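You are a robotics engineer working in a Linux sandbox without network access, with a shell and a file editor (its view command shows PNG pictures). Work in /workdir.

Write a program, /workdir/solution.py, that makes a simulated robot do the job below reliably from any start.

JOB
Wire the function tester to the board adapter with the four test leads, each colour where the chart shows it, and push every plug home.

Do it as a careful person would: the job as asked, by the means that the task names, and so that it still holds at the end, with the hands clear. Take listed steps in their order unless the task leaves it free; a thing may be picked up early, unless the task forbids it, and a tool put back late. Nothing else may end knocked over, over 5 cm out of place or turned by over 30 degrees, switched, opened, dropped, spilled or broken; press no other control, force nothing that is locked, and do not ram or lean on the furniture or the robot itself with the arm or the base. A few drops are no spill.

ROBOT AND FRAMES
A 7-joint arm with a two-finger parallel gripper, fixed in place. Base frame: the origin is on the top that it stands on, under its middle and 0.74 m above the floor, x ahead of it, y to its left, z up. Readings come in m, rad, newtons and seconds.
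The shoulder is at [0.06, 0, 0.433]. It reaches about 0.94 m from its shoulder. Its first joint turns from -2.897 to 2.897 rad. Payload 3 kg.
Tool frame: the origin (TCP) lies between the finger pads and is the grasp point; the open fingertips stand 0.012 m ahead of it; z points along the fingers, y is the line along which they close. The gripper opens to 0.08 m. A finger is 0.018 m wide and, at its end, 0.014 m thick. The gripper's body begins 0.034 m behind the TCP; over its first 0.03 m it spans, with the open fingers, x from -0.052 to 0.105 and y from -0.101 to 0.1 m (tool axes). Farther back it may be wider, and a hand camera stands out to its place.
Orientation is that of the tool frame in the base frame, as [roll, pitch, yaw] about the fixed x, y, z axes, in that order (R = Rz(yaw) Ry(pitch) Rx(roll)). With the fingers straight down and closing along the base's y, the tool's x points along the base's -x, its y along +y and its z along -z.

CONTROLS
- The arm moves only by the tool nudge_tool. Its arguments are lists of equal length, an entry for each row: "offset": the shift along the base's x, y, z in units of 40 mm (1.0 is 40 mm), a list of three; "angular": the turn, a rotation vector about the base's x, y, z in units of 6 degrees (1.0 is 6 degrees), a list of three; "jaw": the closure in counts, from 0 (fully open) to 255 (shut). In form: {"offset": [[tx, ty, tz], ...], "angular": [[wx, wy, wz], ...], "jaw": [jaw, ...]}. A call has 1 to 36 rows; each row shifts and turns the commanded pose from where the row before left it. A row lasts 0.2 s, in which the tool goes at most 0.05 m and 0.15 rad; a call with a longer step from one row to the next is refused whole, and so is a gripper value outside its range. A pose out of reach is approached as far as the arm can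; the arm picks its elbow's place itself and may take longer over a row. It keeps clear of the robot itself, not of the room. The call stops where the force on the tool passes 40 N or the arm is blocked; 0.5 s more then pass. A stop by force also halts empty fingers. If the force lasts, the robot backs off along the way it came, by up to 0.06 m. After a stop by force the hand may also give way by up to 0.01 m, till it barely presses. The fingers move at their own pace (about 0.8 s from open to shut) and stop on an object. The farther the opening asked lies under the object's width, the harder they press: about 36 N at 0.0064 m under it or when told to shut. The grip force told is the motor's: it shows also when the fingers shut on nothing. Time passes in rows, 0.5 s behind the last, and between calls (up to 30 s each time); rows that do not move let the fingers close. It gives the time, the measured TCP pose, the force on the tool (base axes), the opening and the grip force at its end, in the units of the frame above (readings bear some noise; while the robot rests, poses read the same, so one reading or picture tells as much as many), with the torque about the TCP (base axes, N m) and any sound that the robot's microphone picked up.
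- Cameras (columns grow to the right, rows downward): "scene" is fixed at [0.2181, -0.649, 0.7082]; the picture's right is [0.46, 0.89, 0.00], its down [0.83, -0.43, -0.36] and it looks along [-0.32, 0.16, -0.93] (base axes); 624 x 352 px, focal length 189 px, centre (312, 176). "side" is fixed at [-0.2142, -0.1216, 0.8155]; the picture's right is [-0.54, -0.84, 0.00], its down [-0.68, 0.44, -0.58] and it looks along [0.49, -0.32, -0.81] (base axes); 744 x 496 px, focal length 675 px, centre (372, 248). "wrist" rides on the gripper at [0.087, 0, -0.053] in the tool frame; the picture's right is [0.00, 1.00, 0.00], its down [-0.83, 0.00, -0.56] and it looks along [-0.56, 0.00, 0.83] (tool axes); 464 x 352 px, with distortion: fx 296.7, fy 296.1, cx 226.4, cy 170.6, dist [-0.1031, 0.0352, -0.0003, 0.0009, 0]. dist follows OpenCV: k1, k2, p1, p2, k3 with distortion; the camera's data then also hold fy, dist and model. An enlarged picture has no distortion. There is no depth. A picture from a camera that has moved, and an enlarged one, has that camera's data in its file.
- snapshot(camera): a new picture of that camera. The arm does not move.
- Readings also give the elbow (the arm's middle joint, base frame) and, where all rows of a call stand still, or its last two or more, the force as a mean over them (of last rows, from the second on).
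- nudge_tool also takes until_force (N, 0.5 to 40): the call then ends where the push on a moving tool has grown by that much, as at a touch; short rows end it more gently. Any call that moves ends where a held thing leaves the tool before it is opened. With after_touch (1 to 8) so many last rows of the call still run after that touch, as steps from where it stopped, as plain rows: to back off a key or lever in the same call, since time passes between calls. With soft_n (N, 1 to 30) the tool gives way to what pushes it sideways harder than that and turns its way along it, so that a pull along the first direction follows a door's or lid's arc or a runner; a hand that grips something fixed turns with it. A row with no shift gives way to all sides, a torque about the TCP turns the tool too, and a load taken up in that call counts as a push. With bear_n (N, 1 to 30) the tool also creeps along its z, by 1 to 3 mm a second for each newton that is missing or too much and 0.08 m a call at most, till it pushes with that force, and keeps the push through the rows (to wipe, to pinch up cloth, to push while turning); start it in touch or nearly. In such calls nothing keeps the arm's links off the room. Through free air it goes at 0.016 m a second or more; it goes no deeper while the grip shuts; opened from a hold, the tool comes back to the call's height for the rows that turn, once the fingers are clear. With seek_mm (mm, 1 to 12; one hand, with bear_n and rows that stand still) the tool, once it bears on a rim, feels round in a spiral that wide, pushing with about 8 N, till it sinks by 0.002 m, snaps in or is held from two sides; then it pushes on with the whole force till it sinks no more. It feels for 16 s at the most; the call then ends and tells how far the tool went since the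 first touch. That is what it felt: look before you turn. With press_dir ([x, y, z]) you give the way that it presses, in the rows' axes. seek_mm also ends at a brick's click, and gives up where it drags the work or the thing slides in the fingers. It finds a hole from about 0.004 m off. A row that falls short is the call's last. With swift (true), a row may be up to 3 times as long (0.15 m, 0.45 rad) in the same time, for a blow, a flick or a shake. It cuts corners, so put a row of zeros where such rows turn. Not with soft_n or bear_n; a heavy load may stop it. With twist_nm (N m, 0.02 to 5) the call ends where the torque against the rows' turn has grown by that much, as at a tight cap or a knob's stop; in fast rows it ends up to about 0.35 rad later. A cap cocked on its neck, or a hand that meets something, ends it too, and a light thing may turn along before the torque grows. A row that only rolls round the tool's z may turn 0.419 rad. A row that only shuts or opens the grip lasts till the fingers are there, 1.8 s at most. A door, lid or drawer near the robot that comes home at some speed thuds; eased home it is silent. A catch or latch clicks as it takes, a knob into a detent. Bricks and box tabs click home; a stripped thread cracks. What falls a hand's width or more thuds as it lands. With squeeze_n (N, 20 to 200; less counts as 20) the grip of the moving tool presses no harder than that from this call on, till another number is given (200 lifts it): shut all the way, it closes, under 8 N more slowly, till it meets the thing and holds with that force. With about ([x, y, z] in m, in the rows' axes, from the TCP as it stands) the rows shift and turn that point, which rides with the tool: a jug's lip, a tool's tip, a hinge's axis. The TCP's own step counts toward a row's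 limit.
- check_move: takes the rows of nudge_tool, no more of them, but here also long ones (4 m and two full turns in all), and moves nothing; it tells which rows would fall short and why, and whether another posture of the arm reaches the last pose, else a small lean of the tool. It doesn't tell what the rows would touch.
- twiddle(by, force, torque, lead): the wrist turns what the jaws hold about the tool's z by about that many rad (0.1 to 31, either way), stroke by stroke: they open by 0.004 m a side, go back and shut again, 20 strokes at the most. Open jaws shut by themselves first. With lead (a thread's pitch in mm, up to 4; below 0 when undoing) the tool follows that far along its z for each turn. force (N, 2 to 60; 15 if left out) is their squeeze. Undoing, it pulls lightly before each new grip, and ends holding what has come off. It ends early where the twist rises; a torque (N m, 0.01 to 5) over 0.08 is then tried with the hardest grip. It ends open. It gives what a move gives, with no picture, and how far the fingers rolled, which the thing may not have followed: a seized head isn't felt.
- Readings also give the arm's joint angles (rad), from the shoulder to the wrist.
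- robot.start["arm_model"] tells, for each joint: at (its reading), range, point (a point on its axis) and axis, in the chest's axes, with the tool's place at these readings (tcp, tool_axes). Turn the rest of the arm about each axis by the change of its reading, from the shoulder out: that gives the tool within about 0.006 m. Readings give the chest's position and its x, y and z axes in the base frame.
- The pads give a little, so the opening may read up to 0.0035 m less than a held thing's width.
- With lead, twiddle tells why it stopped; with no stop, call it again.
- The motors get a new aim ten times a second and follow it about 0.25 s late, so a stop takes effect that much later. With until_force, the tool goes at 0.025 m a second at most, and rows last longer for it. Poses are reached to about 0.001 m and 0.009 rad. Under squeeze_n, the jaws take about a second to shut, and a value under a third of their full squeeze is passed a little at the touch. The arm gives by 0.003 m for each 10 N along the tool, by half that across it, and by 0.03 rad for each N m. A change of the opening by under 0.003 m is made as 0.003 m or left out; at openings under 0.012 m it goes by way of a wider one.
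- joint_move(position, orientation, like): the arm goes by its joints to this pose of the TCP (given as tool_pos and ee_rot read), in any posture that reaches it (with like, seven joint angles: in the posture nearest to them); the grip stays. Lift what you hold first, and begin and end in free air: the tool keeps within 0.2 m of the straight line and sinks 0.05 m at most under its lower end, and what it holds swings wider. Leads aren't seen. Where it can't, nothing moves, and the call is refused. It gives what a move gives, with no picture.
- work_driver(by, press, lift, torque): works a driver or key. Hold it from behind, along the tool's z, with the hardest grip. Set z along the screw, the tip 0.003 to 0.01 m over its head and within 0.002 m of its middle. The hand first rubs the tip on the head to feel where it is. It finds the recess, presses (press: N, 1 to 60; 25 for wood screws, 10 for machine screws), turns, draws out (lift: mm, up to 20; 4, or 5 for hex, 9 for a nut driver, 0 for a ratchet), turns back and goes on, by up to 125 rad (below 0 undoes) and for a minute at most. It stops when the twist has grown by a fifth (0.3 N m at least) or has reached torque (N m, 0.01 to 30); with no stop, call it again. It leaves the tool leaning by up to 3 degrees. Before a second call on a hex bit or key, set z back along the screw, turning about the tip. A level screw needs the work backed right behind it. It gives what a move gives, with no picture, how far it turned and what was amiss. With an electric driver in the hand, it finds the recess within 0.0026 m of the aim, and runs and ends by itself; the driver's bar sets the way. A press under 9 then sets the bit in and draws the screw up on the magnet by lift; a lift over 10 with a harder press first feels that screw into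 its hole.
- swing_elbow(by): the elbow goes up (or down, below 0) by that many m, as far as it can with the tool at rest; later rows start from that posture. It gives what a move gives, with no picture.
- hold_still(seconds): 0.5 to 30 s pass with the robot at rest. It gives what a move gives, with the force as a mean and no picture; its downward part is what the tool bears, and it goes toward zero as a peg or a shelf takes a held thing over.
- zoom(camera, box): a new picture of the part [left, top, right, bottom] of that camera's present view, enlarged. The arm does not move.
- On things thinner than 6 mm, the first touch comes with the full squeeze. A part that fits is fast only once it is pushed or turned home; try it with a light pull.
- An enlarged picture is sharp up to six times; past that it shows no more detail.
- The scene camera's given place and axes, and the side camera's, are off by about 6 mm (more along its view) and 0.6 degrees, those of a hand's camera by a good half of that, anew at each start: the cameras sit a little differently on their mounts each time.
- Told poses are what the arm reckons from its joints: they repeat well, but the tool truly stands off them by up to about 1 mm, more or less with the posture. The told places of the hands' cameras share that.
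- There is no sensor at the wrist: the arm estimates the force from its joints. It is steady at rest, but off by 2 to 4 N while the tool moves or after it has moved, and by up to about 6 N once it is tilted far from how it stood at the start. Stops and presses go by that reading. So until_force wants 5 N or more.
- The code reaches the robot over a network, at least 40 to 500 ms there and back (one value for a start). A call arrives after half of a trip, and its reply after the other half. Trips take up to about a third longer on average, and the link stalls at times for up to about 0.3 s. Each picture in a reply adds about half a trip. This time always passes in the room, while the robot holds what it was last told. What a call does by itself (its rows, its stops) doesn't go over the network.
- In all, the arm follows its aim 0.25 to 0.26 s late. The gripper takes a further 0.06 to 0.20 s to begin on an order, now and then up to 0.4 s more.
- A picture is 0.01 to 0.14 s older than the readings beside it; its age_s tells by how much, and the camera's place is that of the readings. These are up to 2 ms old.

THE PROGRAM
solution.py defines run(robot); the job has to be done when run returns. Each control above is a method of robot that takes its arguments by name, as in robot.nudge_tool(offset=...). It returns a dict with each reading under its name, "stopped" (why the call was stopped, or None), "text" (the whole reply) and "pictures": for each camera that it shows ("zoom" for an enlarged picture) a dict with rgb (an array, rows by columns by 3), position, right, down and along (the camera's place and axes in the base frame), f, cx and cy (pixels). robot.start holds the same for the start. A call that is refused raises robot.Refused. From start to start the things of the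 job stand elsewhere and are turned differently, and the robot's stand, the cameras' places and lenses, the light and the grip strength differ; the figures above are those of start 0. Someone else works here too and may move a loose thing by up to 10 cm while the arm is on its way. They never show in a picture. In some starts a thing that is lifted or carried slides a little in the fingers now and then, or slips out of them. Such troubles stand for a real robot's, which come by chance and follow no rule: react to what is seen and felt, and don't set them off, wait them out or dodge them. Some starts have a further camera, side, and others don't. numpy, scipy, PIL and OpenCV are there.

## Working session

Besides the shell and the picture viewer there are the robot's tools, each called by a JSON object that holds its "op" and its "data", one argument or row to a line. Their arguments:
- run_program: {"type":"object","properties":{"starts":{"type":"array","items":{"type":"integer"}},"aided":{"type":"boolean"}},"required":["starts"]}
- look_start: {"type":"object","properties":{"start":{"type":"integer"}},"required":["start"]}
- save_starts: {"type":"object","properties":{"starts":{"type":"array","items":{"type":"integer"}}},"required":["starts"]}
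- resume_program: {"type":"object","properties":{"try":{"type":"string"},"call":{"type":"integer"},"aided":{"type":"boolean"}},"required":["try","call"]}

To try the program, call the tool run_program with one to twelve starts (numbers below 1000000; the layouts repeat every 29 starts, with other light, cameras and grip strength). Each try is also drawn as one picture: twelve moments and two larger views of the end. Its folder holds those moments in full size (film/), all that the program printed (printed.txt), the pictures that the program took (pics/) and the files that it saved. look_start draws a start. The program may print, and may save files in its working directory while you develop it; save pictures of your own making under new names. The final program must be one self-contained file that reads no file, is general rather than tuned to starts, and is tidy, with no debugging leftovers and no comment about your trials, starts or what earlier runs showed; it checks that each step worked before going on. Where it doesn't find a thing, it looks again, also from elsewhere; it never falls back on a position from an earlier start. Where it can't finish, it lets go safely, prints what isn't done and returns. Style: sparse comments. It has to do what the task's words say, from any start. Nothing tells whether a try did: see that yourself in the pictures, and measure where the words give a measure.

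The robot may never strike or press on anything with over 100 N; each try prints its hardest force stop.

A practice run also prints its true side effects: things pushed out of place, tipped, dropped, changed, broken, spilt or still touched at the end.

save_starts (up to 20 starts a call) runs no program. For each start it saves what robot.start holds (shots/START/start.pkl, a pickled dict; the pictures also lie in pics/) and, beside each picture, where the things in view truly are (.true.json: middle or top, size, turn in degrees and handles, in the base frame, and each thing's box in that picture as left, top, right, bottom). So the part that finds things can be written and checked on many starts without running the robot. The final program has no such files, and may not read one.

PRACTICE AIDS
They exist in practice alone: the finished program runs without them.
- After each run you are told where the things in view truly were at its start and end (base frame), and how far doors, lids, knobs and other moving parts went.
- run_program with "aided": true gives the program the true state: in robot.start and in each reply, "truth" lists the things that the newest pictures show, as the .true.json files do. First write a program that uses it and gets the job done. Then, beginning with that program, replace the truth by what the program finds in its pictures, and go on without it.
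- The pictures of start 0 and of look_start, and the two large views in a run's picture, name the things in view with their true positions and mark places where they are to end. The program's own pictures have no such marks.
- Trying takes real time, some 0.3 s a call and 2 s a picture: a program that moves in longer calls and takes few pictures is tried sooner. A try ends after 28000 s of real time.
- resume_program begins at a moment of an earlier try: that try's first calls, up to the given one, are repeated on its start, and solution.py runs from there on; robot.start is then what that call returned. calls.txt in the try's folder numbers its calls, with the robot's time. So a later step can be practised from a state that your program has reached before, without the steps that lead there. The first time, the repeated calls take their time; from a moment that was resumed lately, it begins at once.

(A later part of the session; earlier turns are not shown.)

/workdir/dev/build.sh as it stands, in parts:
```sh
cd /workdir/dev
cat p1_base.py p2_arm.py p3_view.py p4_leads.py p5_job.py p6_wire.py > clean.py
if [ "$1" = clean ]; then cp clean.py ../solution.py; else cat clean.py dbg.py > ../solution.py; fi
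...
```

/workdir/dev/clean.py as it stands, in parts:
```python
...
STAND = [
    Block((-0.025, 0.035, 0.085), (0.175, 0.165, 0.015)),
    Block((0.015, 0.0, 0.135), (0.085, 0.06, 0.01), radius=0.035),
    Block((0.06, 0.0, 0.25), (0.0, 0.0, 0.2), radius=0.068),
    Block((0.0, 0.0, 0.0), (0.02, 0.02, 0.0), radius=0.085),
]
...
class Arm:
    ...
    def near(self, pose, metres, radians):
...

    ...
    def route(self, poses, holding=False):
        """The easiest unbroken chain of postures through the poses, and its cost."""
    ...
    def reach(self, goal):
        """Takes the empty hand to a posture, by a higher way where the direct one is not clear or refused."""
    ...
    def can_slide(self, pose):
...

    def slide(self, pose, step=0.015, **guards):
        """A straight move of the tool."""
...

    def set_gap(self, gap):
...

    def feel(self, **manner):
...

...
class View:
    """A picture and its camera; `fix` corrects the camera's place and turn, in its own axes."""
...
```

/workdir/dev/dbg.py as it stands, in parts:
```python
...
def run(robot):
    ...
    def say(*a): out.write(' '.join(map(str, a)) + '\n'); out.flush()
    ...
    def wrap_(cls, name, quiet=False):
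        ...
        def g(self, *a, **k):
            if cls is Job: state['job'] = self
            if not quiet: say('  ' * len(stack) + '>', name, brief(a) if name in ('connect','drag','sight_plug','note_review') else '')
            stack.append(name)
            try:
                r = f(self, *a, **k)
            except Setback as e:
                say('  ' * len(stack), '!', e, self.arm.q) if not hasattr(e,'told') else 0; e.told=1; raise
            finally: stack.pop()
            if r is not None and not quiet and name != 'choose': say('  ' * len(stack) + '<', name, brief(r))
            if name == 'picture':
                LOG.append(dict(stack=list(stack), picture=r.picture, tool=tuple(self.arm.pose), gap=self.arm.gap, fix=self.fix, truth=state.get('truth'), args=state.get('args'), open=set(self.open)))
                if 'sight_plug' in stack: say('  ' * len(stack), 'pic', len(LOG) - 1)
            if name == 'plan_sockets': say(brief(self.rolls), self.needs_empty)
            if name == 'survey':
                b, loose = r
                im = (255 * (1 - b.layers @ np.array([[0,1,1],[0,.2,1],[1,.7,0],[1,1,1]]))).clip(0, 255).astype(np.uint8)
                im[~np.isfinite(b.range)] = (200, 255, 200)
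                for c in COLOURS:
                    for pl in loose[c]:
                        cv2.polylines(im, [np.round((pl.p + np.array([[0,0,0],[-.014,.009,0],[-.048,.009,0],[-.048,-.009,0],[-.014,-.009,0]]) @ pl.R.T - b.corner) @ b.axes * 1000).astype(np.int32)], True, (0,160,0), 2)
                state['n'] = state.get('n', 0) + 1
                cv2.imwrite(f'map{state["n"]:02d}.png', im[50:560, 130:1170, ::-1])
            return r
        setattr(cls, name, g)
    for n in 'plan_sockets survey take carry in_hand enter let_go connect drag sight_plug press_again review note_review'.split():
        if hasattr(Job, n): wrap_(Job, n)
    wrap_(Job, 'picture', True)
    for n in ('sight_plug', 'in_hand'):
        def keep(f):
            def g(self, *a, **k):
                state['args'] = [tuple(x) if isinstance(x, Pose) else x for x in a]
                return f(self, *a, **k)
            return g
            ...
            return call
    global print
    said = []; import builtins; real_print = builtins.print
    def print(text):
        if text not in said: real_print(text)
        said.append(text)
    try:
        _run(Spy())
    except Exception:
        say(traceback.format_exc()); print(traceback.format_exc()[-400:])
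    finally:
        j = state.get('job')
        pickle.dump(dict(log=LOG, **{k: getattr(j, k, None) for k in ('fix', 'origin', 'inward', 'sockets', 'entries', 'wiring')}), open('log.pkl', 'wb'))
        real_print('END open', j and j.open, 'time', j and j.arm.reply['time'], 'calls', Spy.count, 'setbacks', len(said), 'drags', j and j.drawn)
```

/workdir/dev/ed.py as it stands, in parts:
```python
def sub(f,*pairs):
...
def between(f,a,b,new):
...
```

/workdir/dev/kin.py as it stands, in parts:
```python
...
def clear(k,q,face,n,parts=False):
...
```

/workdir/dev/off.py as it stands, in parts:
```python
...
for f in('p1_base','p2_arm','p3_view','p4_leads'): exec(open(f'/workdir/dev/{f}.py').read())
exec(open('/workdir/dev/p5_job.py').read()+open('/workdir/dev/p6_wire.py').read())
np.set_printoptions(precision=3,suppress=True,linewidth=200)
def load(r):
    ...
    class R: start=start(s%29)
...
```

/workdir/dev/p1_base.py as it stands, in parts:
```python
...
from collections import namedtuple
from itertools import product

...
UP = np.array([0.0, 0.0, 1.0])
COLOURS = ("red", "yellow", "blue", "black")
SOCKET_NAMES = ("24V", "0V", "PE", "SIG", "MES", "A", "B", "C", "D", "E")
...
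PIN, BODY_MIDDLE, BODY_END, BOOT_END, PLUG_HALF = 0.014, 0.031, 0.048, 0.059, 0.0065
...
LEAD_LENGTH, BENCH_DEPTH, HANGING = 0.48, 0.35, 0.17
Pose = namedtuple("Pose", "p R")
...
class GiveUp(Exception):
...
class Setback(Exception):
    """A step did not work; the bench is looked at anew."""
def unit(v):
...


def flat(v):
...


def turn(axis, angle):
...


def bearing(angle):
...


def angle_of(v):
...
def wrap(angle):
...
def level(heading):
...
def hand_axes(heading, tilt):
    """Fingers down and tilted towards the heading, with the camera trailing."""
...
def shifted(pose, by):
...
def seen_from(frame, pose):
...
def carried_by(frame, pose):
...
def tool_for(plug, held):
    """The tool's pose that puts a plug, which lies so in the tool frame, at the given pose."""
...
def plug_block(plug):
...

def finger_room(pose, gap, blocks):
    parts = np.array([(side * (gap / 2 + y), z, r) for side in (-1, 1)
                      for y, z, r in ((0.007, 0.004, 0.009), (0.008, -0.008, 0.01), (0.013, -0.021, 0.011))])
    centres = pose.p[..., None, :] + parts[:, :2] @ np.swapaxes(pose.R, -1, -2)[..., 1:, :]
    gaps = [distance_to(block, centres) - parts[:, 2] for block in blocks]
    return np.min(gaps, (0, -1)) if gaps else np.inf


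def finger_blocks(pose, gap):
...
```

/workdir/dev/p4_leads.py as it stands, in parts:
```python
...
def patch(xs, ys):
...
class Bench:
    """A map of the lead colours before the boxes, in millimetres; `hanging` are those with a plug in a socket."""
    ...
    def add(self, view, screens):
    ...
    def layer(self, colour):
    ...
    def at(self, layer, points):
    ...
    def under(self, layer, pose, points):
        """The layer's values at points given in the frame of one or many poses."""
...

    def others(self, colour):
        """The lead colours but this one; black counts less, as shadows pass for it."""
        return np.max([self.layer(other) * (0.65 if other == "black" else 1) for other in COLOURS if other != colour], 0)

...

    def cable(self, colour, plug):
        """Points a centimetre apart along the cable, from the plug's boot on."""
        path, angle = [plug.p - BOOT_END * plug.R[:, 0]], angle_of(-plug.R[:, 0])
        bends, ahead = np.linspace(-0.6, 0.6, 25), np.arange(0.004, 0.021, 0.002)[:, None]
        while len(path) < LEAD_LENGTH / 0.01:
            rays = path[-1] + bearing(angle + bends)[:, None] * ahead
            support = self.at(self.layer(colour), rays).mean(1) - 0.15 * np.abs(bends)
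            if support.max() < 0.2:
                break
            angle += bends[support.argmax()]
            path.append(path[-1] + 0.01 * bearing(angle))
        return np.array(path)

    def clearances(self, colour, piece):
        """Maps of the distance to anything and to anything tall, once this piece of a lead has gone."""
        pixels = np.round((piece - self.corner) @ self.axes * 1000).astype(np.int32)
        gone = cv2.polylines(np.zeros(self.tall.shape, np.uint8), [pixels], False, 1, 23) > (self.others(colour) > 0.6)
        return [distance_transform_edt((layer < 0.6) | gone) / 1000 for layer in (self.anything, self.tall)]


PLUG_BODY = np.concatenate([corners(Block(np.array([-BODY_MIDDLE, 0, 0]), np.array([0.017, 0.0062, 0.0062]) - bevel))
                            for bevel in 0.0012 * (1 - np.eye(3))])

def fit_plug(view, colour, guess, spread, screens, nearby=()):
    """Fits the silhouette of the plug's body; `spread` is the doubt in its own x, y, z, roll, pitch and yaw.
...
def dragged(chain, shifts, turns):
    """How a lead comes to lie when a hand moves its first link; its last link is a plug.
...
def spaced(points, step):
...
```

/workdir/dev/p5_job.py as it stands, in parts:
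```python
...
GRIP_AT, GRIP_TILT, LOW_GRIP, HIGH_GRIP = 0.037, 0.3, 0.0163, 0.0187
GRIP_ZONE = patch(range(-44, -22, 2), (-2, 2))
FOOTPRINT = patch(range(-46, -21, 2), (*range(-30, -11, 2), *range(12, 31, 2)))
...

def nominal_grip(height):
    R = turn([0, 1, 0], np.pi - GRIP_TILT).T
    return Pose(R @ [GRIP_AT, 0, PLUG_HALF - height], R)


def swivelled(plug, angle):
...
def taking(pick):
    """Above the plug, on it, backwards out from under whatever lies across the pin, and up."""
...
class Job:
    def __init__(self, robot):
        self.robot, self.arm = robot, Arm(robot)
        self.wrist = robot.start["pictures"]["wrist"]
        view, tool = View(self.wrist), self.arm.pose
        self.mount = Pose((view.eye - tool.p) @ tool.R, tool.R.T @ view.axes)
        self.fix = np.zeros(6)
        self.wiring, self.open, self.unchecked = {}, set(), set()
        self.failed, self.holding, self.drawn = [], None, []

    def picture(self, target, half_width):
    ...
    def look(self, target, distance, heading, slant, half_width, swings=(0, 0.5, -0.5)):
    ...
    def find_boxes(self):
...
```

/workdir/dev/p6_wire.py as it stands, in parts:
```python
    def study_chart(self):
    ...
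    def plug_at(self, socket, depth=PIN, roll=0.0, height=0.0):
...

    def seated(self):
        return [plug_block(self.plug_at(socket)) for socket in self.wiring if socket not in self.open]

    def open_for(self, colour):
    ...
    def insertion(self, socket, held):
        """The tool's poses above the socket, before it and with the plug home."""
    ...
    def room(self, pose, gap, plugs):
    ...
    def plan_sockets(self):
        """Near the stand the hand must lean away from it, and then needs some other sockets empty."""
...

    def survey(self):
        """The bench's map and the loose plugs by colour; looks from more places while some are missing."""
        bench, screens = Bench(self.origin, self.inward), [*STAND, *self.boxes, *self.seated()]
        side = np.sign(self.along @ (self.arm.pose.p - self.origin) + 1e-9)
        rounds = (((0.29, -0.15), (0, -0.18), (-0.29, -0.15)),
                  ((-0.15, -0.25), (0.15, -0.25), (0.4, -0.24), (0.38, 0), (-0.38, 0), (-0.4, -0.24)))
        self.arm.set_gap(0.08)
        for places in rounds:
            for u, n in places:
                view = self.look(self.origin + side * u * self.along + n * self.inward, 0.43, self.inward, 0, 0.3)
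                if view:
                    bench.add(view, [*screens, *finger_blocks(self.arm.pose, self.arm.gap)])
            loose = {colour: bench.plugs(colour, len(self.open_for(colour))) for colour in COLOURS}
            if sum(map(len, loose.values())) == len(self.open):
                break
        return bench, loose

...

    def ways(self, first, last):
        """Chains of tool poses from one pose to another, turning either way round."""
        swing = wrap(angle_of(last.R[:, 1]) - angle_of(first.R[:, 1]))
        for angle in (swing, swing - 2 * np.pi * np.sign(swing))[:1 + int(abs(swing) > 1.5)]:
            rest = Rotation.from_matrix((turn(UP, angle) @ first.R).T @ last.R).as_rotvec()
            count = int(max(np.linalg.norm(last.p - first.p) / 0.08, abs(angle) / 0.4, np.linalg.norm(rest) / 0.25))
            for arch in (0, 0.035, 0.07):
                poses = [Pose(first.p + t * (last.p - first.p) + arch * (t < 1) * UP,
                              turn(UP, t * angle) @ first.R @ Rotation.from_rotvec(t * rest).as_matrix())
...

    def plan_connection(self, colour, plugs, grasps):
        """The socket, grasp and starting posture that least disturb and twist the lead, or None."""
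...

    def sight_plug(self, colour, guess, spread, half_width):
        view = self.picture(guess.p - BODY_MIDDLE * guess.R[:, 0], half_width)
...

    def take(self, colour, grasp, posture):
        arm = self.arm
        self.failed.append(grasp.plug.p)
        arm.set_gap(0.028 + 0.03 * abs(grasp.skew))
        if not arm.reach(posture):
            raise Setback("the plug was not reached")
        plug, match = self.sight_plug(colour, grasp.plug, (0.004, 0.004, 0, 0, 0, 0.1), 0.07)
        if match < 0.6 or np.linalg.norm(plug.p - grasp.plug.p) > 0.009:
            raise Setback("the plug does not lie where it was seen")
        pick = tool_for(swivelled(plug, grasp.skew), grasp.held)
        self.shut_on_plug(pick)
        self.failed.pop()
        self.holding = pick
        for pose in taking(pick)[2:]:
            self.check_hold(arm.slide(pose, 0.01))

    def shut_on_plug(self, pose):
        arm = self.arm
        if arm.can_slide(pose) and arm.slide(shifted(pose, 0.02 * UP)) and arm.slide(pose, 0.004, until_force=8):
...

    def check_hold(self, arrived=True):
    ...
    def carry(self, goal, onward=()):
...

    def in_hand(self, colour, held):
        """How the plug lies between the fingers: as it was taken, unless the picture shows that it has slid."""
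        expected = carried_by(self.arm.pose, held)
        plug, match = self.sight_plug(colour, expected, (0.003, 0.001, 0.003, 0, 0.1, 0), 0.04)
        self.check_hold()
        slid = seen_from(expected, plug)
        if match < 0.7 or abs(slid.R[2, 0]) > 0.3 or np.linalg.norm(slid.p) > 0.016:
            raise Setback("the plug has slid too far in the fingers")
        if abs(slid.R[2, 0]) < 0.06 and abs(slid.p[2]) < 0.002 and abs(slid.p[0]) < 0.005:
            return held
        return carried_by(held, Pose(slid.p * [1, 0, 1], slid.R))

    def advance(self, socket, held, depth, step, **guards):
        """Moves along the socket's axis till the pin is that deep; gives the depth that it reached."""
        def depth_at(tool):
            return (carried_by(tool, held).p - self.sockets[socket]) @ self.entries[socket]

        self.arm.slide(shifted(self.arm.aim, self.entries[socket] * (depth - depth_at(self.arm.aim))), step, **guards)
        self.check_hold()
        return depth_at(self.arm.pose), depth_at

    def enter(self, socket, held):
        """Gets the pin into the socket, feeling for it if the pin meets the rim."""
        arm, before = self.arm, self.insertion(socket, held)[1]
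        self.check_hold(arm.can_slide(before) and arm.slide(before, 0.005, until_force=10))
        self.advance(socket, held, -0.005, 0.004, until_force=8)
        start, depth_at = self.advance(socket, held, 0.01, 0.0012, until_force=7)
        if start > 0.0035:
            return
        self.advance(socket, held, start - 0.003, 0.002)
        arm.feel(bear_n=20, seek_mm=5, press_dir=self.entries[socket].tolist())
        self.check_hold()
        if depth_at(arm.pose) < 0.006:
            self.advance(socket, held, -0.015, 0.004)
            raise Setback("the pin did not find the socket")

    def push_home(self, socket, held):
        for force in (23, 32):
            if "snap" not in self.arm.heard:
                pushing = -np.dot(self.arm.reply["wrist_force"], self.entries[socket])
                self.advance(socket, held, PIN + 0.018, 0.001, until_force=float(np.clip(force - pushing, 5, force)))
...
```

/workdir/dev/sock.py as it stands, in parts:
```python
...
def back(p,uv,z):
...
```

```bash
cd /workdir/dev && python - <<'E'
from ed import *
sub('p4_leads.py','np.array([0.017, 0.0062, 0.0062]) - bevel))\n                            for bevel in 0.0012 *','np.array([0.0165, 0.0063, 0.0063]) - bevel))\n                            for bevel in 0.002 *',
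'''    def others(self''','''    def spots(self, colour):
        return self.points[::3, ::3][(self.layer(colour)[::3, ::3] > 0.7) & (self.ahead[::3, ::3] < BENCH_DEPTH)]

    def others(self''',
'''    def cable(self, colour, plug):
        """Points a centimetre apart along the cable, from the plug's boot on."""
        path, angle = [plug.p - BOOT_END * plug.R[:, 0]], angle_of(-plug.R[:, 0])
''','''    def cable(self, colour, plug):
        """Points a centimetre apart along the cable, from the plug's boot on."""
        path, angle = [boot_of(plug)], angle_of(-plug.R[:, 0])
''',
'''    def clearances(''','''    def far_end(self, colour, plug):
        """Where the other plug of this plug's lead should lie, going by the cable; None if that is not seen."""
        spots = self.spots(colour)
        if len(spots):
            offsets = spots - (boot_of(plug) - 0.02 * plug.R[:, 0])
            cable = self.cable(colour, Pose(spots[np.linalg.norm(offsets, axis=1).argmin()] + BOOT_END * plug.R[:, 0], plug.R))
            if len(cable) > 12:
                heading = flat(cable[-1] - cable[-5])
                return Pose(cable[-1] + PIN * heading, level(heading))
        return None

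    def clearances(''')
sub('p1_base.py','''def finger_room(''','''def boot_of(plug):
    return plug.p - BOOT_END * plug.R[:, 0]


def finger_room(''','from itertools import product','from dataclasses import dataclass\nfrom functools import lru_cache\nfrom itertools import product')
between('p5_job.py','GRIP_ZONE =','def nominal_grip','''GRIP_GAP = 0.024
GRIP_ZONE = patch(range(-46, -24, 2), (-2, 2))
BETWEEN_FINGERS = patch(range(-50, -23, 2), range(-10, 11, 2))
UNDER_FINGERS = patch(range(-46, -23, 2), (*range(-28, -11, 2), *range(12, 29, 2)))
AROUND_CABLE = patch(range(-13, 14, 2), range(-25, 26, 2))
PULLS = np.concatenate([reach * bearing(np.arange(16) * np.pi / 8) for reach in (0.03, 0.05, 0.075, 0.1, 0.14, 0.2)])

Grasp = namedtuple("Grasp", "plug skew held")


@dataclass(eq=False)
class Stage:
    """How a lead lies now or later: its open sockets, points on its cable and the moves that may follow."""
    sockets: list
    cable: np.ndarray
    moves: list


@dataclass(eq=False)
class Move:
    plug: Pose
    socket: int
    cost: float
    after: Stage


def nearness(cable, plug):
    """1 where a cable passes the plug's grip, falling to 0 well away from it."""
    gaps = np.linalg.norm((cable - plug.p + GRIP_AT * plug.R[:, 0])[:, :2], axis=1)
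    return np.clip((0.06 - gaps.min(initial=1)) / 0.04, 0, 1)


''')
sub('p5_job.py','''        self.wiring, self.open, self.unchecked = {}, set(), set()
        self.failed, self.holding, self.drawn = [], None, []
''','''        self.wiring, self.depths, self.holding = {}, {}, None
        self.open, self.unchecked, self.unpressed = set(), set(), set()
        self.failed, self.pressed = [], []
''')
between('p6_wire.py','    def survey(','    def ways(','''    def screens(self):
        return [*STAND, *self.boxes, *self.seated(), *finger_blocks(self.arm.pose, self.arm.gap)]

    def survey(self):
        """The bench's map and the loose plugs by colour; looks from more places while some are missing."""
        bench = Bench(self.origin, self.inward, {self.wiring[socket] for socket in set(self.wiring) - self.open})
        side = np.sign(self.along @ (self.arm.pose.p - self.origin) + 1e-9)
        rounds = (((0.29, -0.15), (0, -0.18), (-0.29, -0.15)),
                  ((-0.15, -0.25), (0.15, -0.25), (0.38, -0.24), (0.36, 0), (-0.36, 0), (-0.38, -0.24)))
        self.arm.set_gap(0.08)
        for places, scatter in zip(rounds, (0.01, 0.04)):
            for u, n in places + self.arm.rng.uniform(-scatter, scatter, np.shape(places)):
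                view = self.look(self.origin + side * u * self.along + n * self.inward, 0.43, self.inward, 0, 0.3)
                if view:
                    bench.add(view, self.screens())
            loose = {colour: bench.plugs(colour, len(self.open_for(colour))) for colour in COLOURS}
            if sum(map(len, loose.values())) == len(self.open):
                break
        for colour, plugs in loose.items():
            if len(plugs) == len(self.open_for(colour)) - 1:
                plugs += filter(None, [bench.far_end(colour, (plugs + self.anchors(colour))[0])])
        return bench, loose

    def look_closely(self, bench, colour, plug):
        """Adds a look from straight above a plug to the map; gives the plug as seen there, or None."""
        middle = plug_block(plug).centre
        view = self.look(middle, 0.24, self.inward, 0, 0.1)
        if view:
            bench.add(view, self.screens())
        found = bench.plugs(colour, len(self.open_for(colour)))
        return min((seen for seen in found if np.linalg.norm(plug_block(seen).centre - middle) < 0.04),
                   key=lambda seen: np.linalg.norm(seen.p - plug.p), default=None)

    def cramped(self, plug):
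        """For one or many plug poses: how hard it is for the arm to get at the plug."""
        pick = tool_for(plug, nominal_grip(LOW_GRIP))
        radius = np.linalg.norm((pick.p - self.arm.pivots[0])[..., :2], axis=-1)
        return (100 * np.maximum(0, 0.02 - self.room(pick, GRIP_GAP, self.seated() + self.boxes[:2]))
                + 25 * np.maximum(0, np.abs(radius - 0.51) - 0.21))

    def laid_cable(self, colour):
        """Roughly where a lead will lie when both its plugs are in."""
        a, b = (boot_of(self.plug_at(socket)) for socket, its in self.wiring.items() if its == colour)
        t, span = np.linspace(0, 1, 60)[:, None], np.linalg.norm(b - a)
        sag = 0.54 * np.sqrt(max(0, LEAD_LENGTH ** 2 - span ** 2)) * self.inward
        pinch = 0.47 * (span - 0.16) * unit(b - a)
        return ((1 - t) ** 3 * a + t ** 3 * b
                + 3 * t * (1 - t) * ((1 - t) * (a + pinch) + t * (b - pinch) - sag))

    def foresee(self, bench, colour, plugs):
        """A lead as it lies, with all the ways to go on with it."""
        sockets, done = self.open_for(colour), Stage([], self.laid_cable(colour), [])

        def move(plug, socket, after, extra=0):
            cost = np.linalg.norm(self.sockets[socket] - plug.p) + min(3, self.cramped(plug))
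            return Move(plug, socket, cost + extra, after)

        stage = Stage(sockets, bench.spots(colour), [])
        if len(plugs) == 1:
            stage.moves = [move(plugs[0], socket, done) for socket in sockets]
        if len(plugs) == 2:
            halves = [bench.cable(colour, plug)[:22] for plug in plugs]
            for (a, b), (socket, rest) in product(((0, 1), (1, 0)), (sockets, sockets[::-1])):
                plug, partner, goal = plugs[a], plugs[b], self.plug_at(socket)
                grip, home = (pose.p - GRIP_AT * pose.R[:, 0] for pose in (plug, goal))
                chain = np.r_[[grip], spaced(np.r_[halves[a], halves[b][::-1]], 0.025), [partner.p - PIN * partner.R[:, 0]]]
                shifts = np.r_[np.linspace(grip, home - 0.09 * self.inward, 11), [home - 0.045 * self.inward, home]] - grip
                turns = wrap(angle_of(goal.R[:, 0]) - angle_of(plug.R[:, 0])) * np.minimum(1, np.arange(13) / 10)
                (cable,), ends = dragged(chain, shifts[:, None], turns[:, None])
                moved, cable = Pose(ends.p[0], ends.R[0]), spaced(cable, 0.005)
                sides = np.sign(np.array([plug.p - partner.p, goal.p - partner.p, goal.p - self.sockets[rest]]) @ self.along)
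                extra = (0.5 * np.abs(np.diff(sides)).sum() + 3 * nearness(cable[:60], moved)
                         + 10 * np.linalg.norm(plug_block(moved).centre - plug_block(partner).centre))
                stage.moves.append(move(plug, socket, Stage([rest], cable, [move(moved, rest, done)]), extra))
        return stage

    def blocks(self, socket, later):
        return any(socket in self.needs_empty[other] for other in later)

    def plan_moves(self, bench, loose):
        """The insertions that can come next, first those after which the fewest plugs get covered by cables."""
        @lru_cache(None)
        def hindrance(stage, move):
            return (100 * self.blocks(move.socket, stage.sockets) + 0.1 * (len(stage.sockets) == 1)
                    + (3 if len(stage.sockets) < 2 else 1) * nearness(stage.cable, move.plug))

        def options(stages):
            for i, stage in enumerate(stages):
                for move in stage.moves:
                    cost = move.cost + sum(hindrance(other, move) for other in stages if other is not stage)
                    yield cost + remaining((*stages[:i], move.after, *stages[i + 1:])), move

        @lru_cache(None)
        def remaining(stages):
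            return min((cost for cost, _ in options(stages)), default=0)

        ranked = sorted(options([self.foresee(bench, colour, loose[colour]) for colour in COLOURS]), key=lambda o: o[0])
        return [move for _, move in ranked if not self.blocks(move.socket, self.open)]

    def plan_grasp(self, bench, colour, plug):
        """A grip that leaves all cables outside the fingers; a higher one where a cable lies flat beside the plug."""
        others = bench.others(colour)
        covered = (bench.under(others, plug, GRIP_ZONE) > 0.6) | (bench.under(bench.layer(colour), plug, GRIP_ZONE) < 0.2)
        hanging = [bench.under(bench.layer(other) * (bench.ahead < HANGING), plug, BETWEEN_FINGERS).max() > 0.6
                   for other in bench.hanging - {colour} if other != "black"]
        if covered.sum() > 1 or any(hanging) or self.failures_at(plug.p) > 1:
            return None
        for high, skew in product((False, True), (0, 0.2, -0.2)):
            gripped, held = swivelled(plug, skew), nominal_grip(HIGH_GRIP if high else LOW_GRIP)
            poses = taking(tool_for(gripped, held))
            if (bench.under(bench.tall if high else bench.anything, gripped, UNDER_FINGERS).max() < 0.6
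                    and min(self.room(pose, GRIP_GAP, self.seated() + self.boxes[:2]) for pose in poses) > 0.002
                    and self.arm.route(poses)[1] < 5):
                return Grasp(plug, skew, held)
        return None

    def failures_at(self, spot):
        return sum(np.linalg.norm(spot - other) < 0.012 for other in self.failed)

''')
between('p6_wire.py','    def plan_connection(','    def sight_plug(','''    def plan_pickup(self, grasp, socket):
        """The posture above the plug from which it can be carried to the socket, or None."""
        poses = taking(tool_for(swivelled(grasp.plug, grasp.skew), grasp.held))
        routes = [self.arm.route(poses + way) for way in self.ways(poses[-1], self.show_poses[socket])]
        chain, _ = min(routes, key=lambda route: route[1], default=(None, 0))
        return chain[0] if chain else None

''')
between('p6_wire.py','    def take(','    def shut_on_plug(','''    def take(self, colour, grasp, posture):
        arm = self.arm
        arm.set_gap(GRIP_GAP + 0.03 * abs(grasp.skew))
        if not arm.reach(posture):
            raise Setback("the plug was not reached")
        plug, match = self.sight_plug(colour, grasp.plug, (0.004, 0.004, 0, 0, 0, 0.1), 0.07)
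        ahead, aside, _ = seen_from(grasp.plug, plug).p
        if match < 0.6 or abs(aside) > 0.008 or abs(ahead) > 0.015:
            raise Setback("the plug does not lie where it was seen")
        # Seen aslant, a plug that lies on a cable seems farther off than it is.
        plug = shifted(plug, (np.clip(ahead, -0.002, 0.002) - ahead) * plug.R[:, 0])
        pick = tool_for(swivelled(plug, grasp.skew), grasp.held)
        self.shut_on_plug(pick)
        self.holding = pick
        for pose in taking(pick)[2:]:
            self.check_hold(arm.slide(pose, 0.01))

''')
between('p6_wire.py','    def in_hand(',None,'''    def in_hand(self, colour, held):
        """How the plug really lies between the fingers."""
        expected = carried_by(self.arm.pose, held)
        plug, match = self.sight_plug(colour, expected, (0.003, 0.001, 0.003, 0, 0.1, 0), 0.04)
        self.check_hold()
        slid = seen_from(expected, plug)
        if match < 0.75 or abs(slid.R[2, 0]) > 0.3 or np.linalg.norm(slid.p) > 0.016:
            raise Setback("the plug has slid too far in the fingers")
        return carried_by(held, Pose(slid.p * [1, 0, 1], slid.R))

    def depth_in(self, socket, plug):
        return (plug.p - self.sockets[socket]) @ self.entries[socket]

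    def advance(self, socket, held, depth, step, **guards):
        """Moves along the socket's axis till the pin is that deep; gives the depth that it reached."""
        arm = self.arm
        rest = depth - self.depth_in(socket, carried_by(arm.aim, held))
        arm.slide(shifted(arm.aim, rest * self.entries[socket]), step, **guards)
        self.check_hold()
        return self.depth_in(socket, carried_by(arm.pose, held))

    def enter(self, socket, held):
        """Gets the pin into the socket, feeling for it if the pin meets the rim."""
        arm, before = self.arm, self.insertion(socket, held)[1]
        self.check_hold(arm.can_slide(before) and arm.slide(before, 0.005, until_force=10))
        self.advance(socket, held, -0.005, 0.004, until_force=8)
        depth = self.advance(socket, held, 0.01, 0.0012, until_force=7)
        if depth > 0.0035:
            return
        self.advance(socket, held, depth - 0.003, 0.002)
        arm.feel(bear_n=20, seek_mm=5, press_dir=self.entries[socket].tolist())
        self.check_hold()
        if self.depth_in(socket, carried_by(arm.pose, held)) < 0.005:
            self.advance(socket, held, -0.015, 0.004)
            raise Setback("the pin did not find the socket")

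    def push_home(self, socket, held, forces):
        for force in forces:
            if "snap" not in self.arm.heard:
                pushing = -np.dot(self.arm.reply["wrist_force"], self.entries[socket])
                self.advance(socket, held, PIN + 0.018, 0.001, until_force=float(np.clip(force - pushing, 5, force)))

    def connect(self, socket, grasp, posture):
        colour = self.wiring[socket]
        self.failed.append(grasp.plug.p)
        self.take(colour, grasp, posture)
        self.carry(self.show_poses[socket], self.insertion(socket, grasp.held)[:1])
        held = self.in_hand(colour, grasp.held)
        above, *onward = self.insertion(socket, held)
        if min(self.room(pose, 0.013, self.seated()) for pose in onward) < -0.002:
            raise Setback("the hand has no room at the socket")
        self.carry(above, onward)
        self.arm.heard.discard("snap")
        self.enter(socket, held)
        self.holding, self.failed, self.depths[socket] = None, [], PIN
        self.open.remove(socket)
        self.unchecked.add(socket // 5)
        self.push_home(socket, held, (23, 32))
        if not self.open:
            self.unchecked, self.unpressed = {0, 1}, set(self.wiring)
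        elif "snap" in self.arm.heard:
            self.unchecked.clear()

    def is_home(self, socket):
        return socket not in self.open and self.depths[socket] > PIN - 0.0022

    def press(self, socket):
        """Grips a plug that is in its socket afresh and pushes it as far as it goes."""
        arm, held = self.arm, nominal_grip(LOW_GRIP)
        self.unpressed.remove(socket)
        self.pressed.append(socket)
        if all(other // 5 != socket // 5 for other in self.unpressed):
            self.unchecked.add(socket // 5)
        pose = tool_for(self.plug_at(socket, min(PIN, self.depths[socket]), self.rolls[socket]), held)
        if self.room(pose, 0.02, self.seated(but=socket)) < -0.001:
            return
        chain, _ = arm.route([shifted(pose, 0.06 * UP), pose, self.insertion(socket, held)[2]])
        arm.set_gap(0.02)
        if not chain or not arm.reach(chain[0]):
            raise Setback("the plug was not reached")
        self.shut_on_plug(pose)
        arm.heard.discard("snap")
        self.push_home(socket, held, (18,) if self.is_home(socket) else (23, 32))

    def review(self, box):
        """Looks at a box's plugs from above, to see how deep each is in its socket."""
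        self.arm.set_gap(0.08)
        view = self.look(self.sockets[5 * box + 2] - 0.035 * self.inward, 0.25, self.inward, 0.1, 0.12)
        if not view:
            raise Setback("the plugs could not be looked at")
        screens = [*STAND[:2], *self.boxes, *finger_blocks(self.arm.pose, self.arm.gap)]
        for socket in [socket for socket in self.depths if socket // 5 == box]:
            guess = self.plug_at(socket, PIN - 0.002, self.rolls[socket])
            plug, match = fit_plug(view, self.wiring[socket], guess, (0.004, 0.001, 0, 0, 0, 0), screens, self.seated())
            self.depths[socket] = self.depth_in(socket, plug)
            if match < 0.5 or self.depths[socket] < 0.001:
                self.open.add(socket)
                self.unpressed.discard(socket)
            else:
                self.open.discard(socket)
                if not self.is_home(socket) and self.pressed.count(socket) < 5:
                    self.unpressed.add(socket)
        self.unchecked.remove(box)

    def let_go(self):
        """Lays a plug that is still held back where it lay, opens the hand a little and draws it back."""
        arm = self.arm
        if self.holding is not None:
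            above, pick = taking(self.holding)[:2]
            try:
                arm.slide(shifted(arm.pose, UP * max(0, 0.08 - arm.pose.p[2])))
                self.carry(above)
            except Setback:
                pass
            if self.holding is not None:
                arm.slide(shifted(arm.pose, UP * (pick.p[2] + 0.002 - arm.pose.p[2])), 0.005, until_force=8)
            self.holding = None
        if not arm.near(arm.aim, 0.002, 1):
            arm.slide(arm.pose, 0.004)
        if arm.gap < 0.016:
            arm.set_gap(0.02)
        if arm.pose.p[2] < 0.09:
            arm.slide(shifted(arm.pose, -arm.pose.R[:, 2] * min(0.075, 0.11 - arm.pose.p[2])))

    def drags(self, bench, colour, plug, partners):
        """Ways to draw a plug by its cable to a place where it can be taken: (cost, grip pose, shift)."""
        cable, own, others = bench.cable(colour, plug), bench.layer(colour), bench.others(colour)
        to_any, to_tall = bench.clearances(colour, np.r_[[plug.p], cable[:20]])
        anchors, spine = self.anchors(colour), patch((-46, -37, -28), (0,))
        to_edge = np.inf if anchors else max(0, BENCH_DEPTH + ((cable - self.origin) @ self.inward).min())
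        for i in range(2, min(len(cable) - 1, 31), 2):
            run, ends = flat(cable[i - 1] - cable[i + 1]), cable[i] + PULLS
            spot, beside = Pose(cable[i], level(run)), np.abs(AROUND_CABLE[:, 1]) > 0.0075
            if (bench.under(others, spot, AROUND_CABLE).max() > 0.5 or bench.at(own, cable[i - 1:i + 2]).min() < 0.3
                    or bench.under(own, spot, AROUND_CABLE[beside]).max() > 0.6
                    or -(cable[i] - self.origin) @ self.inward > BENCH_DEPTH - 0.025):
                continue
            steps = np.linspace(0.1, 1, 10)[:, None, None] * PULLS
            chain = np.r_[spaced(cable[i::-1], 0.02), [plug.p - PIN * plug.R[:, 0]]]
            _, plugs = dragged(chain, steps, np.zeros(steps.shape[:2]))
            cost = (self.cramped(plugs) + 3 * np.linalg.norm(PULLS, axis=1) + 0.04 * i
                    + 5 * np.clip((0.05 - bench.under(to_tall, plugs, spine).min(-1)) / 0.03, 0, 1)
                    + 2 * np.clip(1 - bench.under(to_any, plugs, spine).min(-1) / 0.04, 0, 1)
                    + 2 * np.clip(1.5 - bench.at(to_tall, cable[i] + steps).min(0) / 0.02, 0, 1)
                    + 0.5 * (1 - plugs.R[..., 0] @ self.inward) + 15 * np.maximum(0, -PULLS @ self.inward - to_edge))
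            allowed = ((unit(PULLS) @ run < 0.3) | (i < 5)) & (np.linalg.norm(plugs.p - plug.p, axis=1) > 0.02)
            for points in (ends, plugs.p):
                allowed &= (points - self.origin) @ self.inward > 0.03 - BENCH_DEPTH
                allowed &= np.abs((points - self.origin) @ self.along) < 0.42
            for boot in map(boot_of, partners + anchors):
                slack = max(0.8 * (LEAD_LENGTH - 0.01 * i), np.linalg.norm(cable[i] - boot))
                cost += (200 if anchors else 20) * np.maximum(0, np.linalg.norm(ends - boot, axis=1) - slack)
            for swing in (0, 0.5, -0.5, np.pi, np.pi + 0.5, np.pi - 0.5):
                grip = Pose(cable[i] * [1, 1, 0] + 0.013 * UP, hand_axes(turn(UP, swing) @ run, 0))
                rooms = [self.room(shifted(grip, t * PULLS), 0.02, self.seated() + self.boxes[:2]) for t in (0, 0.5, 1)]
                for k in np.flatnonzero(allowed & (cost < 10) & (np.min(rooms, 0) > 0.003) & (not self.failures_at(grip.p))):
                    yield cost[k] + 0.8 * abs(np.sin(swing)), grip, PULLS[k]

    def plan_drag(self, bench, colour, plug, partners):
        unreachable = []
        for _, grip, shift in sorted(self.drags(bench, colour, plug, partners), key=lambda option: option[0]):
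            if sum(grip is other for other in unreachable) < 2 and len(unreachable) < 80:
                chain, cost = self.arm.route([shifted(grip, by) for by in (0.08 * UP, 0, shift / 2, shift)])
                if cost < 4:
                    return grip, shift, chain[0]
                unreachable.append(grip)
        return None

    def drag(self, grip, shift, posture):
        arm = self.arm
        self.failed.append(grip.p)
        arm.set_gap(0.02)
        if not (arm.reach(posture) and arm.can_slide(grip) and arm.slide(shifted(grip, 0.012 * UP))):
            raise Setback("the cable was not reached")
        arm.slide(shifted(grip, -0.006 * UP), 0.0015, until_force=6)
        if arm.pose.p[2] < grip.p[2] + 0.0015:
            arm.slide(shifted(arm.pose, 0.0007 * UP))
            arm.set_gap(0)
        if not 0.0008 < arm.gap < 0.0048:
            raise Setback("the cable was not caught")
        arm.slide(shifted(grip, 0.006 * UP))
        goal = shifted(grip, shift + 0.006 * UP)
        if not (arm.can_slide(goal) and arm.slide(goal, 0.005, until_force=7)):
            raise Setback("the cable was not drawn all the way")

    def step(self):
        """Puts in the next plug, or first draws it to where it can be taken."""
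        bench, loose = self.survey()
        tried = set()
        for move in self.plan_moves(bench, loose):
            if id(move.plug) in tried:
                continue
            tried.add(id(move.plug))
            colour = self.wiring[move.socket]
            plug = self.look_closely(bench, colour, move.plug)
            grasp = plug and self.plan_grasp(bench, colour, plug)
            posture = grasp and self.plan_pickup(grasp, move.socket)
            if posture is not None:
                return self.connect(move.socket, grasp, posture)
            drag = self.plan_drag(bench, colour, plug or move.plug, [p for p in loose[colour] if p is not move.plug])
            if drag:
                return self.drag(*drag)
        self.failed, self.unchecked = [], {socket // 5 for socket in self.depths}
        raise Setback("no plug can be taken or drawn free")

    def wire(self):
        self.find_boxes()
        self.study_chart()
        self.plan_sockets()
        fewest, patience = len(self.open), PATIENCE
        while self.unchecked or self.unpressed or self.open:
            if not patience:
                raise GiveUp("no more headway was made")
            try:
                if self.unchecked:
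                    self.review(min(self.unchecked))
                elif self.unpressed:
                    self.press(min(self.unpressed))
                else:
                    self.step()
            except (Setback, self.robot.Refused) as setback:
                print(f"Trying again: {setback}.")
            self.let_go()
            if "pop" in self.arm.heard:
                self.arm.heard.remove("pop")
                self.unchecked = {0, 1}
            patience = PATIENCE if len(self.open) < fewest else patience - 1
            fewest = min(fewest, len(self.open))

    def report(self):
        missing = [f"{colour} in {SOCKET_NAMES[socket]}" for socket, colour in sorted(self.wiring.items())
                   if not self.is_home(socket)]
        if not self.wiring:
            print("Not done: no lead is plugged in.")
        elif missing:
            print(f"Not done: {', '.join(missing)}.")
        else:
            print("Done: all plugs are home.")


def run(robot):
    job = Job(robot)
    try:
        job.wire()
    except Exception as reason:
        print(f"Stopping: {reason}.")
        with suppress(robot.Refused):
            job.let_go()
    job.report()
''')
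sub('p6_wire.py','''    def seated(self):
        return [plug_block(self.plug_at(socket)) for socket in self.wiring if socket not in self.open]
''','''    def seated(self, but=None):
        return [plug_block(self.plug_at(socket)) for socket in set(self.wiring) - self.open - {but}]

    def anchors(self, colour):
        return [self.plug_at(socket) for socket in set(self.wiring) - self.open if self.wiring[socket] == colour]
''')
sub('p1_base.py','from dataclasses','from contextlib import suppress\nfrom dataclasses')
sub('p5_job.py','GRIP_GAP = 0.024\n','GRIP_GAP, PATIENCE = 0.024, 40\n')
sub('dbg.py',"'plan_sockets survey take carry in_hand enter let_go connect drag sight_plug press_again review note_review'","'plan_sockets survey look_closely take carry in_hand enter let_go connect drag sight_plug press review wire'",
"name in ('connect','drag','sight_plug','note_review')","name in ('connect','drag','sight_plug','press')",
"""            finally: stack.pop()
""","""            except Exception:
                if name == 'wire': say(traceback.format_exc()); real_print(traceback.format_exc()[-500:])
                raise
            finally: stack.pop()
            if name == 'review': say('  depths', {s: round(float(x) * 1000, 1) for s, x in self.depths.items() if s // 5 == a[0]}, self.open)
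            if name == 'survey': state['survey'] = r; state['n'] = state.get('n', 0) + 1; say('  MAP', state['n'], 'missing' * (len(self.open) - sum(map(len, r[1].values()))))
""",
"if r is not None and not quiet and name != 'choose':","if r is not None and not quiet and name != 'survey':",
"open=set(self.open)))","open=set(self.open), n=state.get('n', 0)))",
"""            if name == 'survey':
                b, loose = r
""","""            if name in ('survey', 'look_closely'):
                b, loose = state['survey']
""",
"""                state['n'] = state.get('n', 0) + 1
                cv2.imwrite(f'map{state["n"]:02d}.png', im[50:560, 130:1170, ::-1])""","""                state['im'] = im
                cv2.imwrite(f'map{state["n"]:02d}.png', im[50:560, 30:1070, ::-1])""",
"""            stack.append(name)
            try:""","""            if name in ('drag', 'connect'):
                b = state['survey'][0]; px = lambda p: tuple(int(x) for x in (p - b.corner) @ b.axes * 1000)
                p, q = (a[0].p, a[0].p + a[1]) if name == 'drag' else (a[1].plug.p, self.sockets[a[0]])
                cv2.arrowedLine(state['im'], px(p), px(q), (255, 0, 255) if name == 'drag' else (0, 200, 200), 2)
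                cv2.imwrite(f'map{state["n"]:02d}.png', state['im'][50:560, 30:1070, ::-1]); state['drags'] = state.get('drags', 0) + (name == 'drag')
            stack.append(name)
            try:""",
"'drags', j and j.drawn)","'drags', state.get('drags'))",
"say('  ' * len(stack) + '>', name,","say('  ' * (len(stack) - 1) + '>', name,")
E
sh build.sh && cat > t13.py <<'E'
exec(open('/workdir/dev/off.py').read())
for r in sys.argv[1:]:
    j,d=load(r);j.plan_sockets()
    g=[e for e in d['log'] if e['stack'][-1:]==['survey']][:3]
    b=Bench(j.origin,j.inward,set())
    for e in g: b.add(View(e['picture'],e['fix']),[*STAND,*j.boxes,*finger_blocks(Pose(*e['tool']),.08)])
    t=time.time();loose={c:b.plugs(c,2) for c in COLOURS};print(r,{c:len(p) for c,p in loose.items()},time.time()-t)
    t=time.time();M=j.plan_moves(b,loose);print(time.time()-t)
    un=lambda p:np.round([(p-j.origin)@j.along,(p-j.origin)@j.inward],2)
    for m in M[:4]: print('  ',j.wiring[m.socket],un(m.plug.p),m.socket,round(m.cost,2),j.plan_grasp(b,j.wiring[m.socket],m.plug) is not None)
    for c in('black','yellow'):
      for p in loose[c]:
        if j.plan_grasp(b,c,p) is None:
            t=time.time();D=j.plan_drag(b,c,p,[q for q in loose[c] if q is not p]);print('  drag',c,un(p.p),D and (un(D[0].p),un(D[1]+j.origin)),round(time.time()-t,1),np.round(un(b.far_end(c,p).p),2))
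E
python t13.py 014_start0 014_start6 014_start17
```

```text
014_start0 {'red': 2, 'yellow': 2, 'blue': 2, 'black': 2} 0.7612893581390381
0.12331342697143555
   red [ 0.05 -0.08] 6 0.31 True
   blue [-0.12 -0.07] 4 1.26 True
   yellow [ 0.2  -0.03] 5 1.22 True
   black [-0.19 -0.06] 1 1.78 True
014_start6 {'red': 2, 'yellow': 2, 'blue': 2, 'black': 2} 0.6924784183502197
0.1148524284362793
   black [-0.23 -0.06] 1 3.16 True
   red [ 0.1 -0.1] 6 0.37 True
   yellow [ 0.09 -0.17] 5 1.47 True
   red [ 0.01 -0.15] 0 0.4 True
  drag black [-0.33 -0.09] (array([-0.31, -0.2 ]), array([0.2, 0. ])) 1.7 [-0.22 -0.07]
014_start17 {'red': 2, 'yellow': 2, 'blue': 2, 'black': 2} 0.8482418060302734
0.11693191528320312
   blue [-0.07 -0.05] 4 1.26 True
   blue [-0.07 -0.05] 9 0.34 True
   blue [-0.18 -0.04] 9 1.63 True
   black [-0.31  0.04] 1 4.19 False
  drag black [-0.31  0.04] (array([-0.27, -0.07]), array([-0.03, -0.07])) 1.8 [-0.41 -0.02]
  drag black [-0.41 -0.  ] (array([-0.36, -0.13]), array([ 0.1, -0.1])) 2.4 [-0.31  0.02]
  drag yellow [ 0.23 -0.13] (array([ 0.19, -0.22]), array([-0.07, -0.  ])) 0.5 [ 0.16 -0.38]
```

```bash
cd /workdir; ls; ls dev; wc -l dev/p*.py dev/dbg.py solution.py; cat dev/build.sh
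```

```text
dev
pics
runs
shots
solution.py
start0
v
build.sh
clean.py
dbg.py
e1.py
e2.py
e3.py
ed.py
exp_head.py
frames.py
kin.py
lay.py
maps.py
moves.pkl
off.py
old_p4.py
old_p6.py
p1_base.py
p2_arm.py
p3_view.py
p4_leads.py
p5_job.py
p6_wire.py
pcb.py
show1.py
sock.py
t1.py
t10.py
t11.py
t12.py
t13.py
t2.py
t3.py
t4.py
t5.py
t6.py
t7.py
t8.py
t9.py
tr.sh
u.py
   119 dev/p1_base.py
   204 dev/p2_arm.py
   125 dev/p3_view.py
   227 dev/p4_leads.py
   161 dev/p5_job.py
   489 dev/p6_wire.py
    22 dev/pcb.py
    94 dev/dbg.py
  1419 solution.py
  2860 total
cd /workdir/dev
cat p1_base.py p2_arm.py p3_view.py p4_leads.py p5_job.py p6_wire.py > clean.py
if [ "$1" = clean ]; then cp clean.py ../solution.py; else cat clean.py dbg.py > ../solution.py; fi
python -c "import ast;ast.parse(open('/workdir/solution.py').read())"
```

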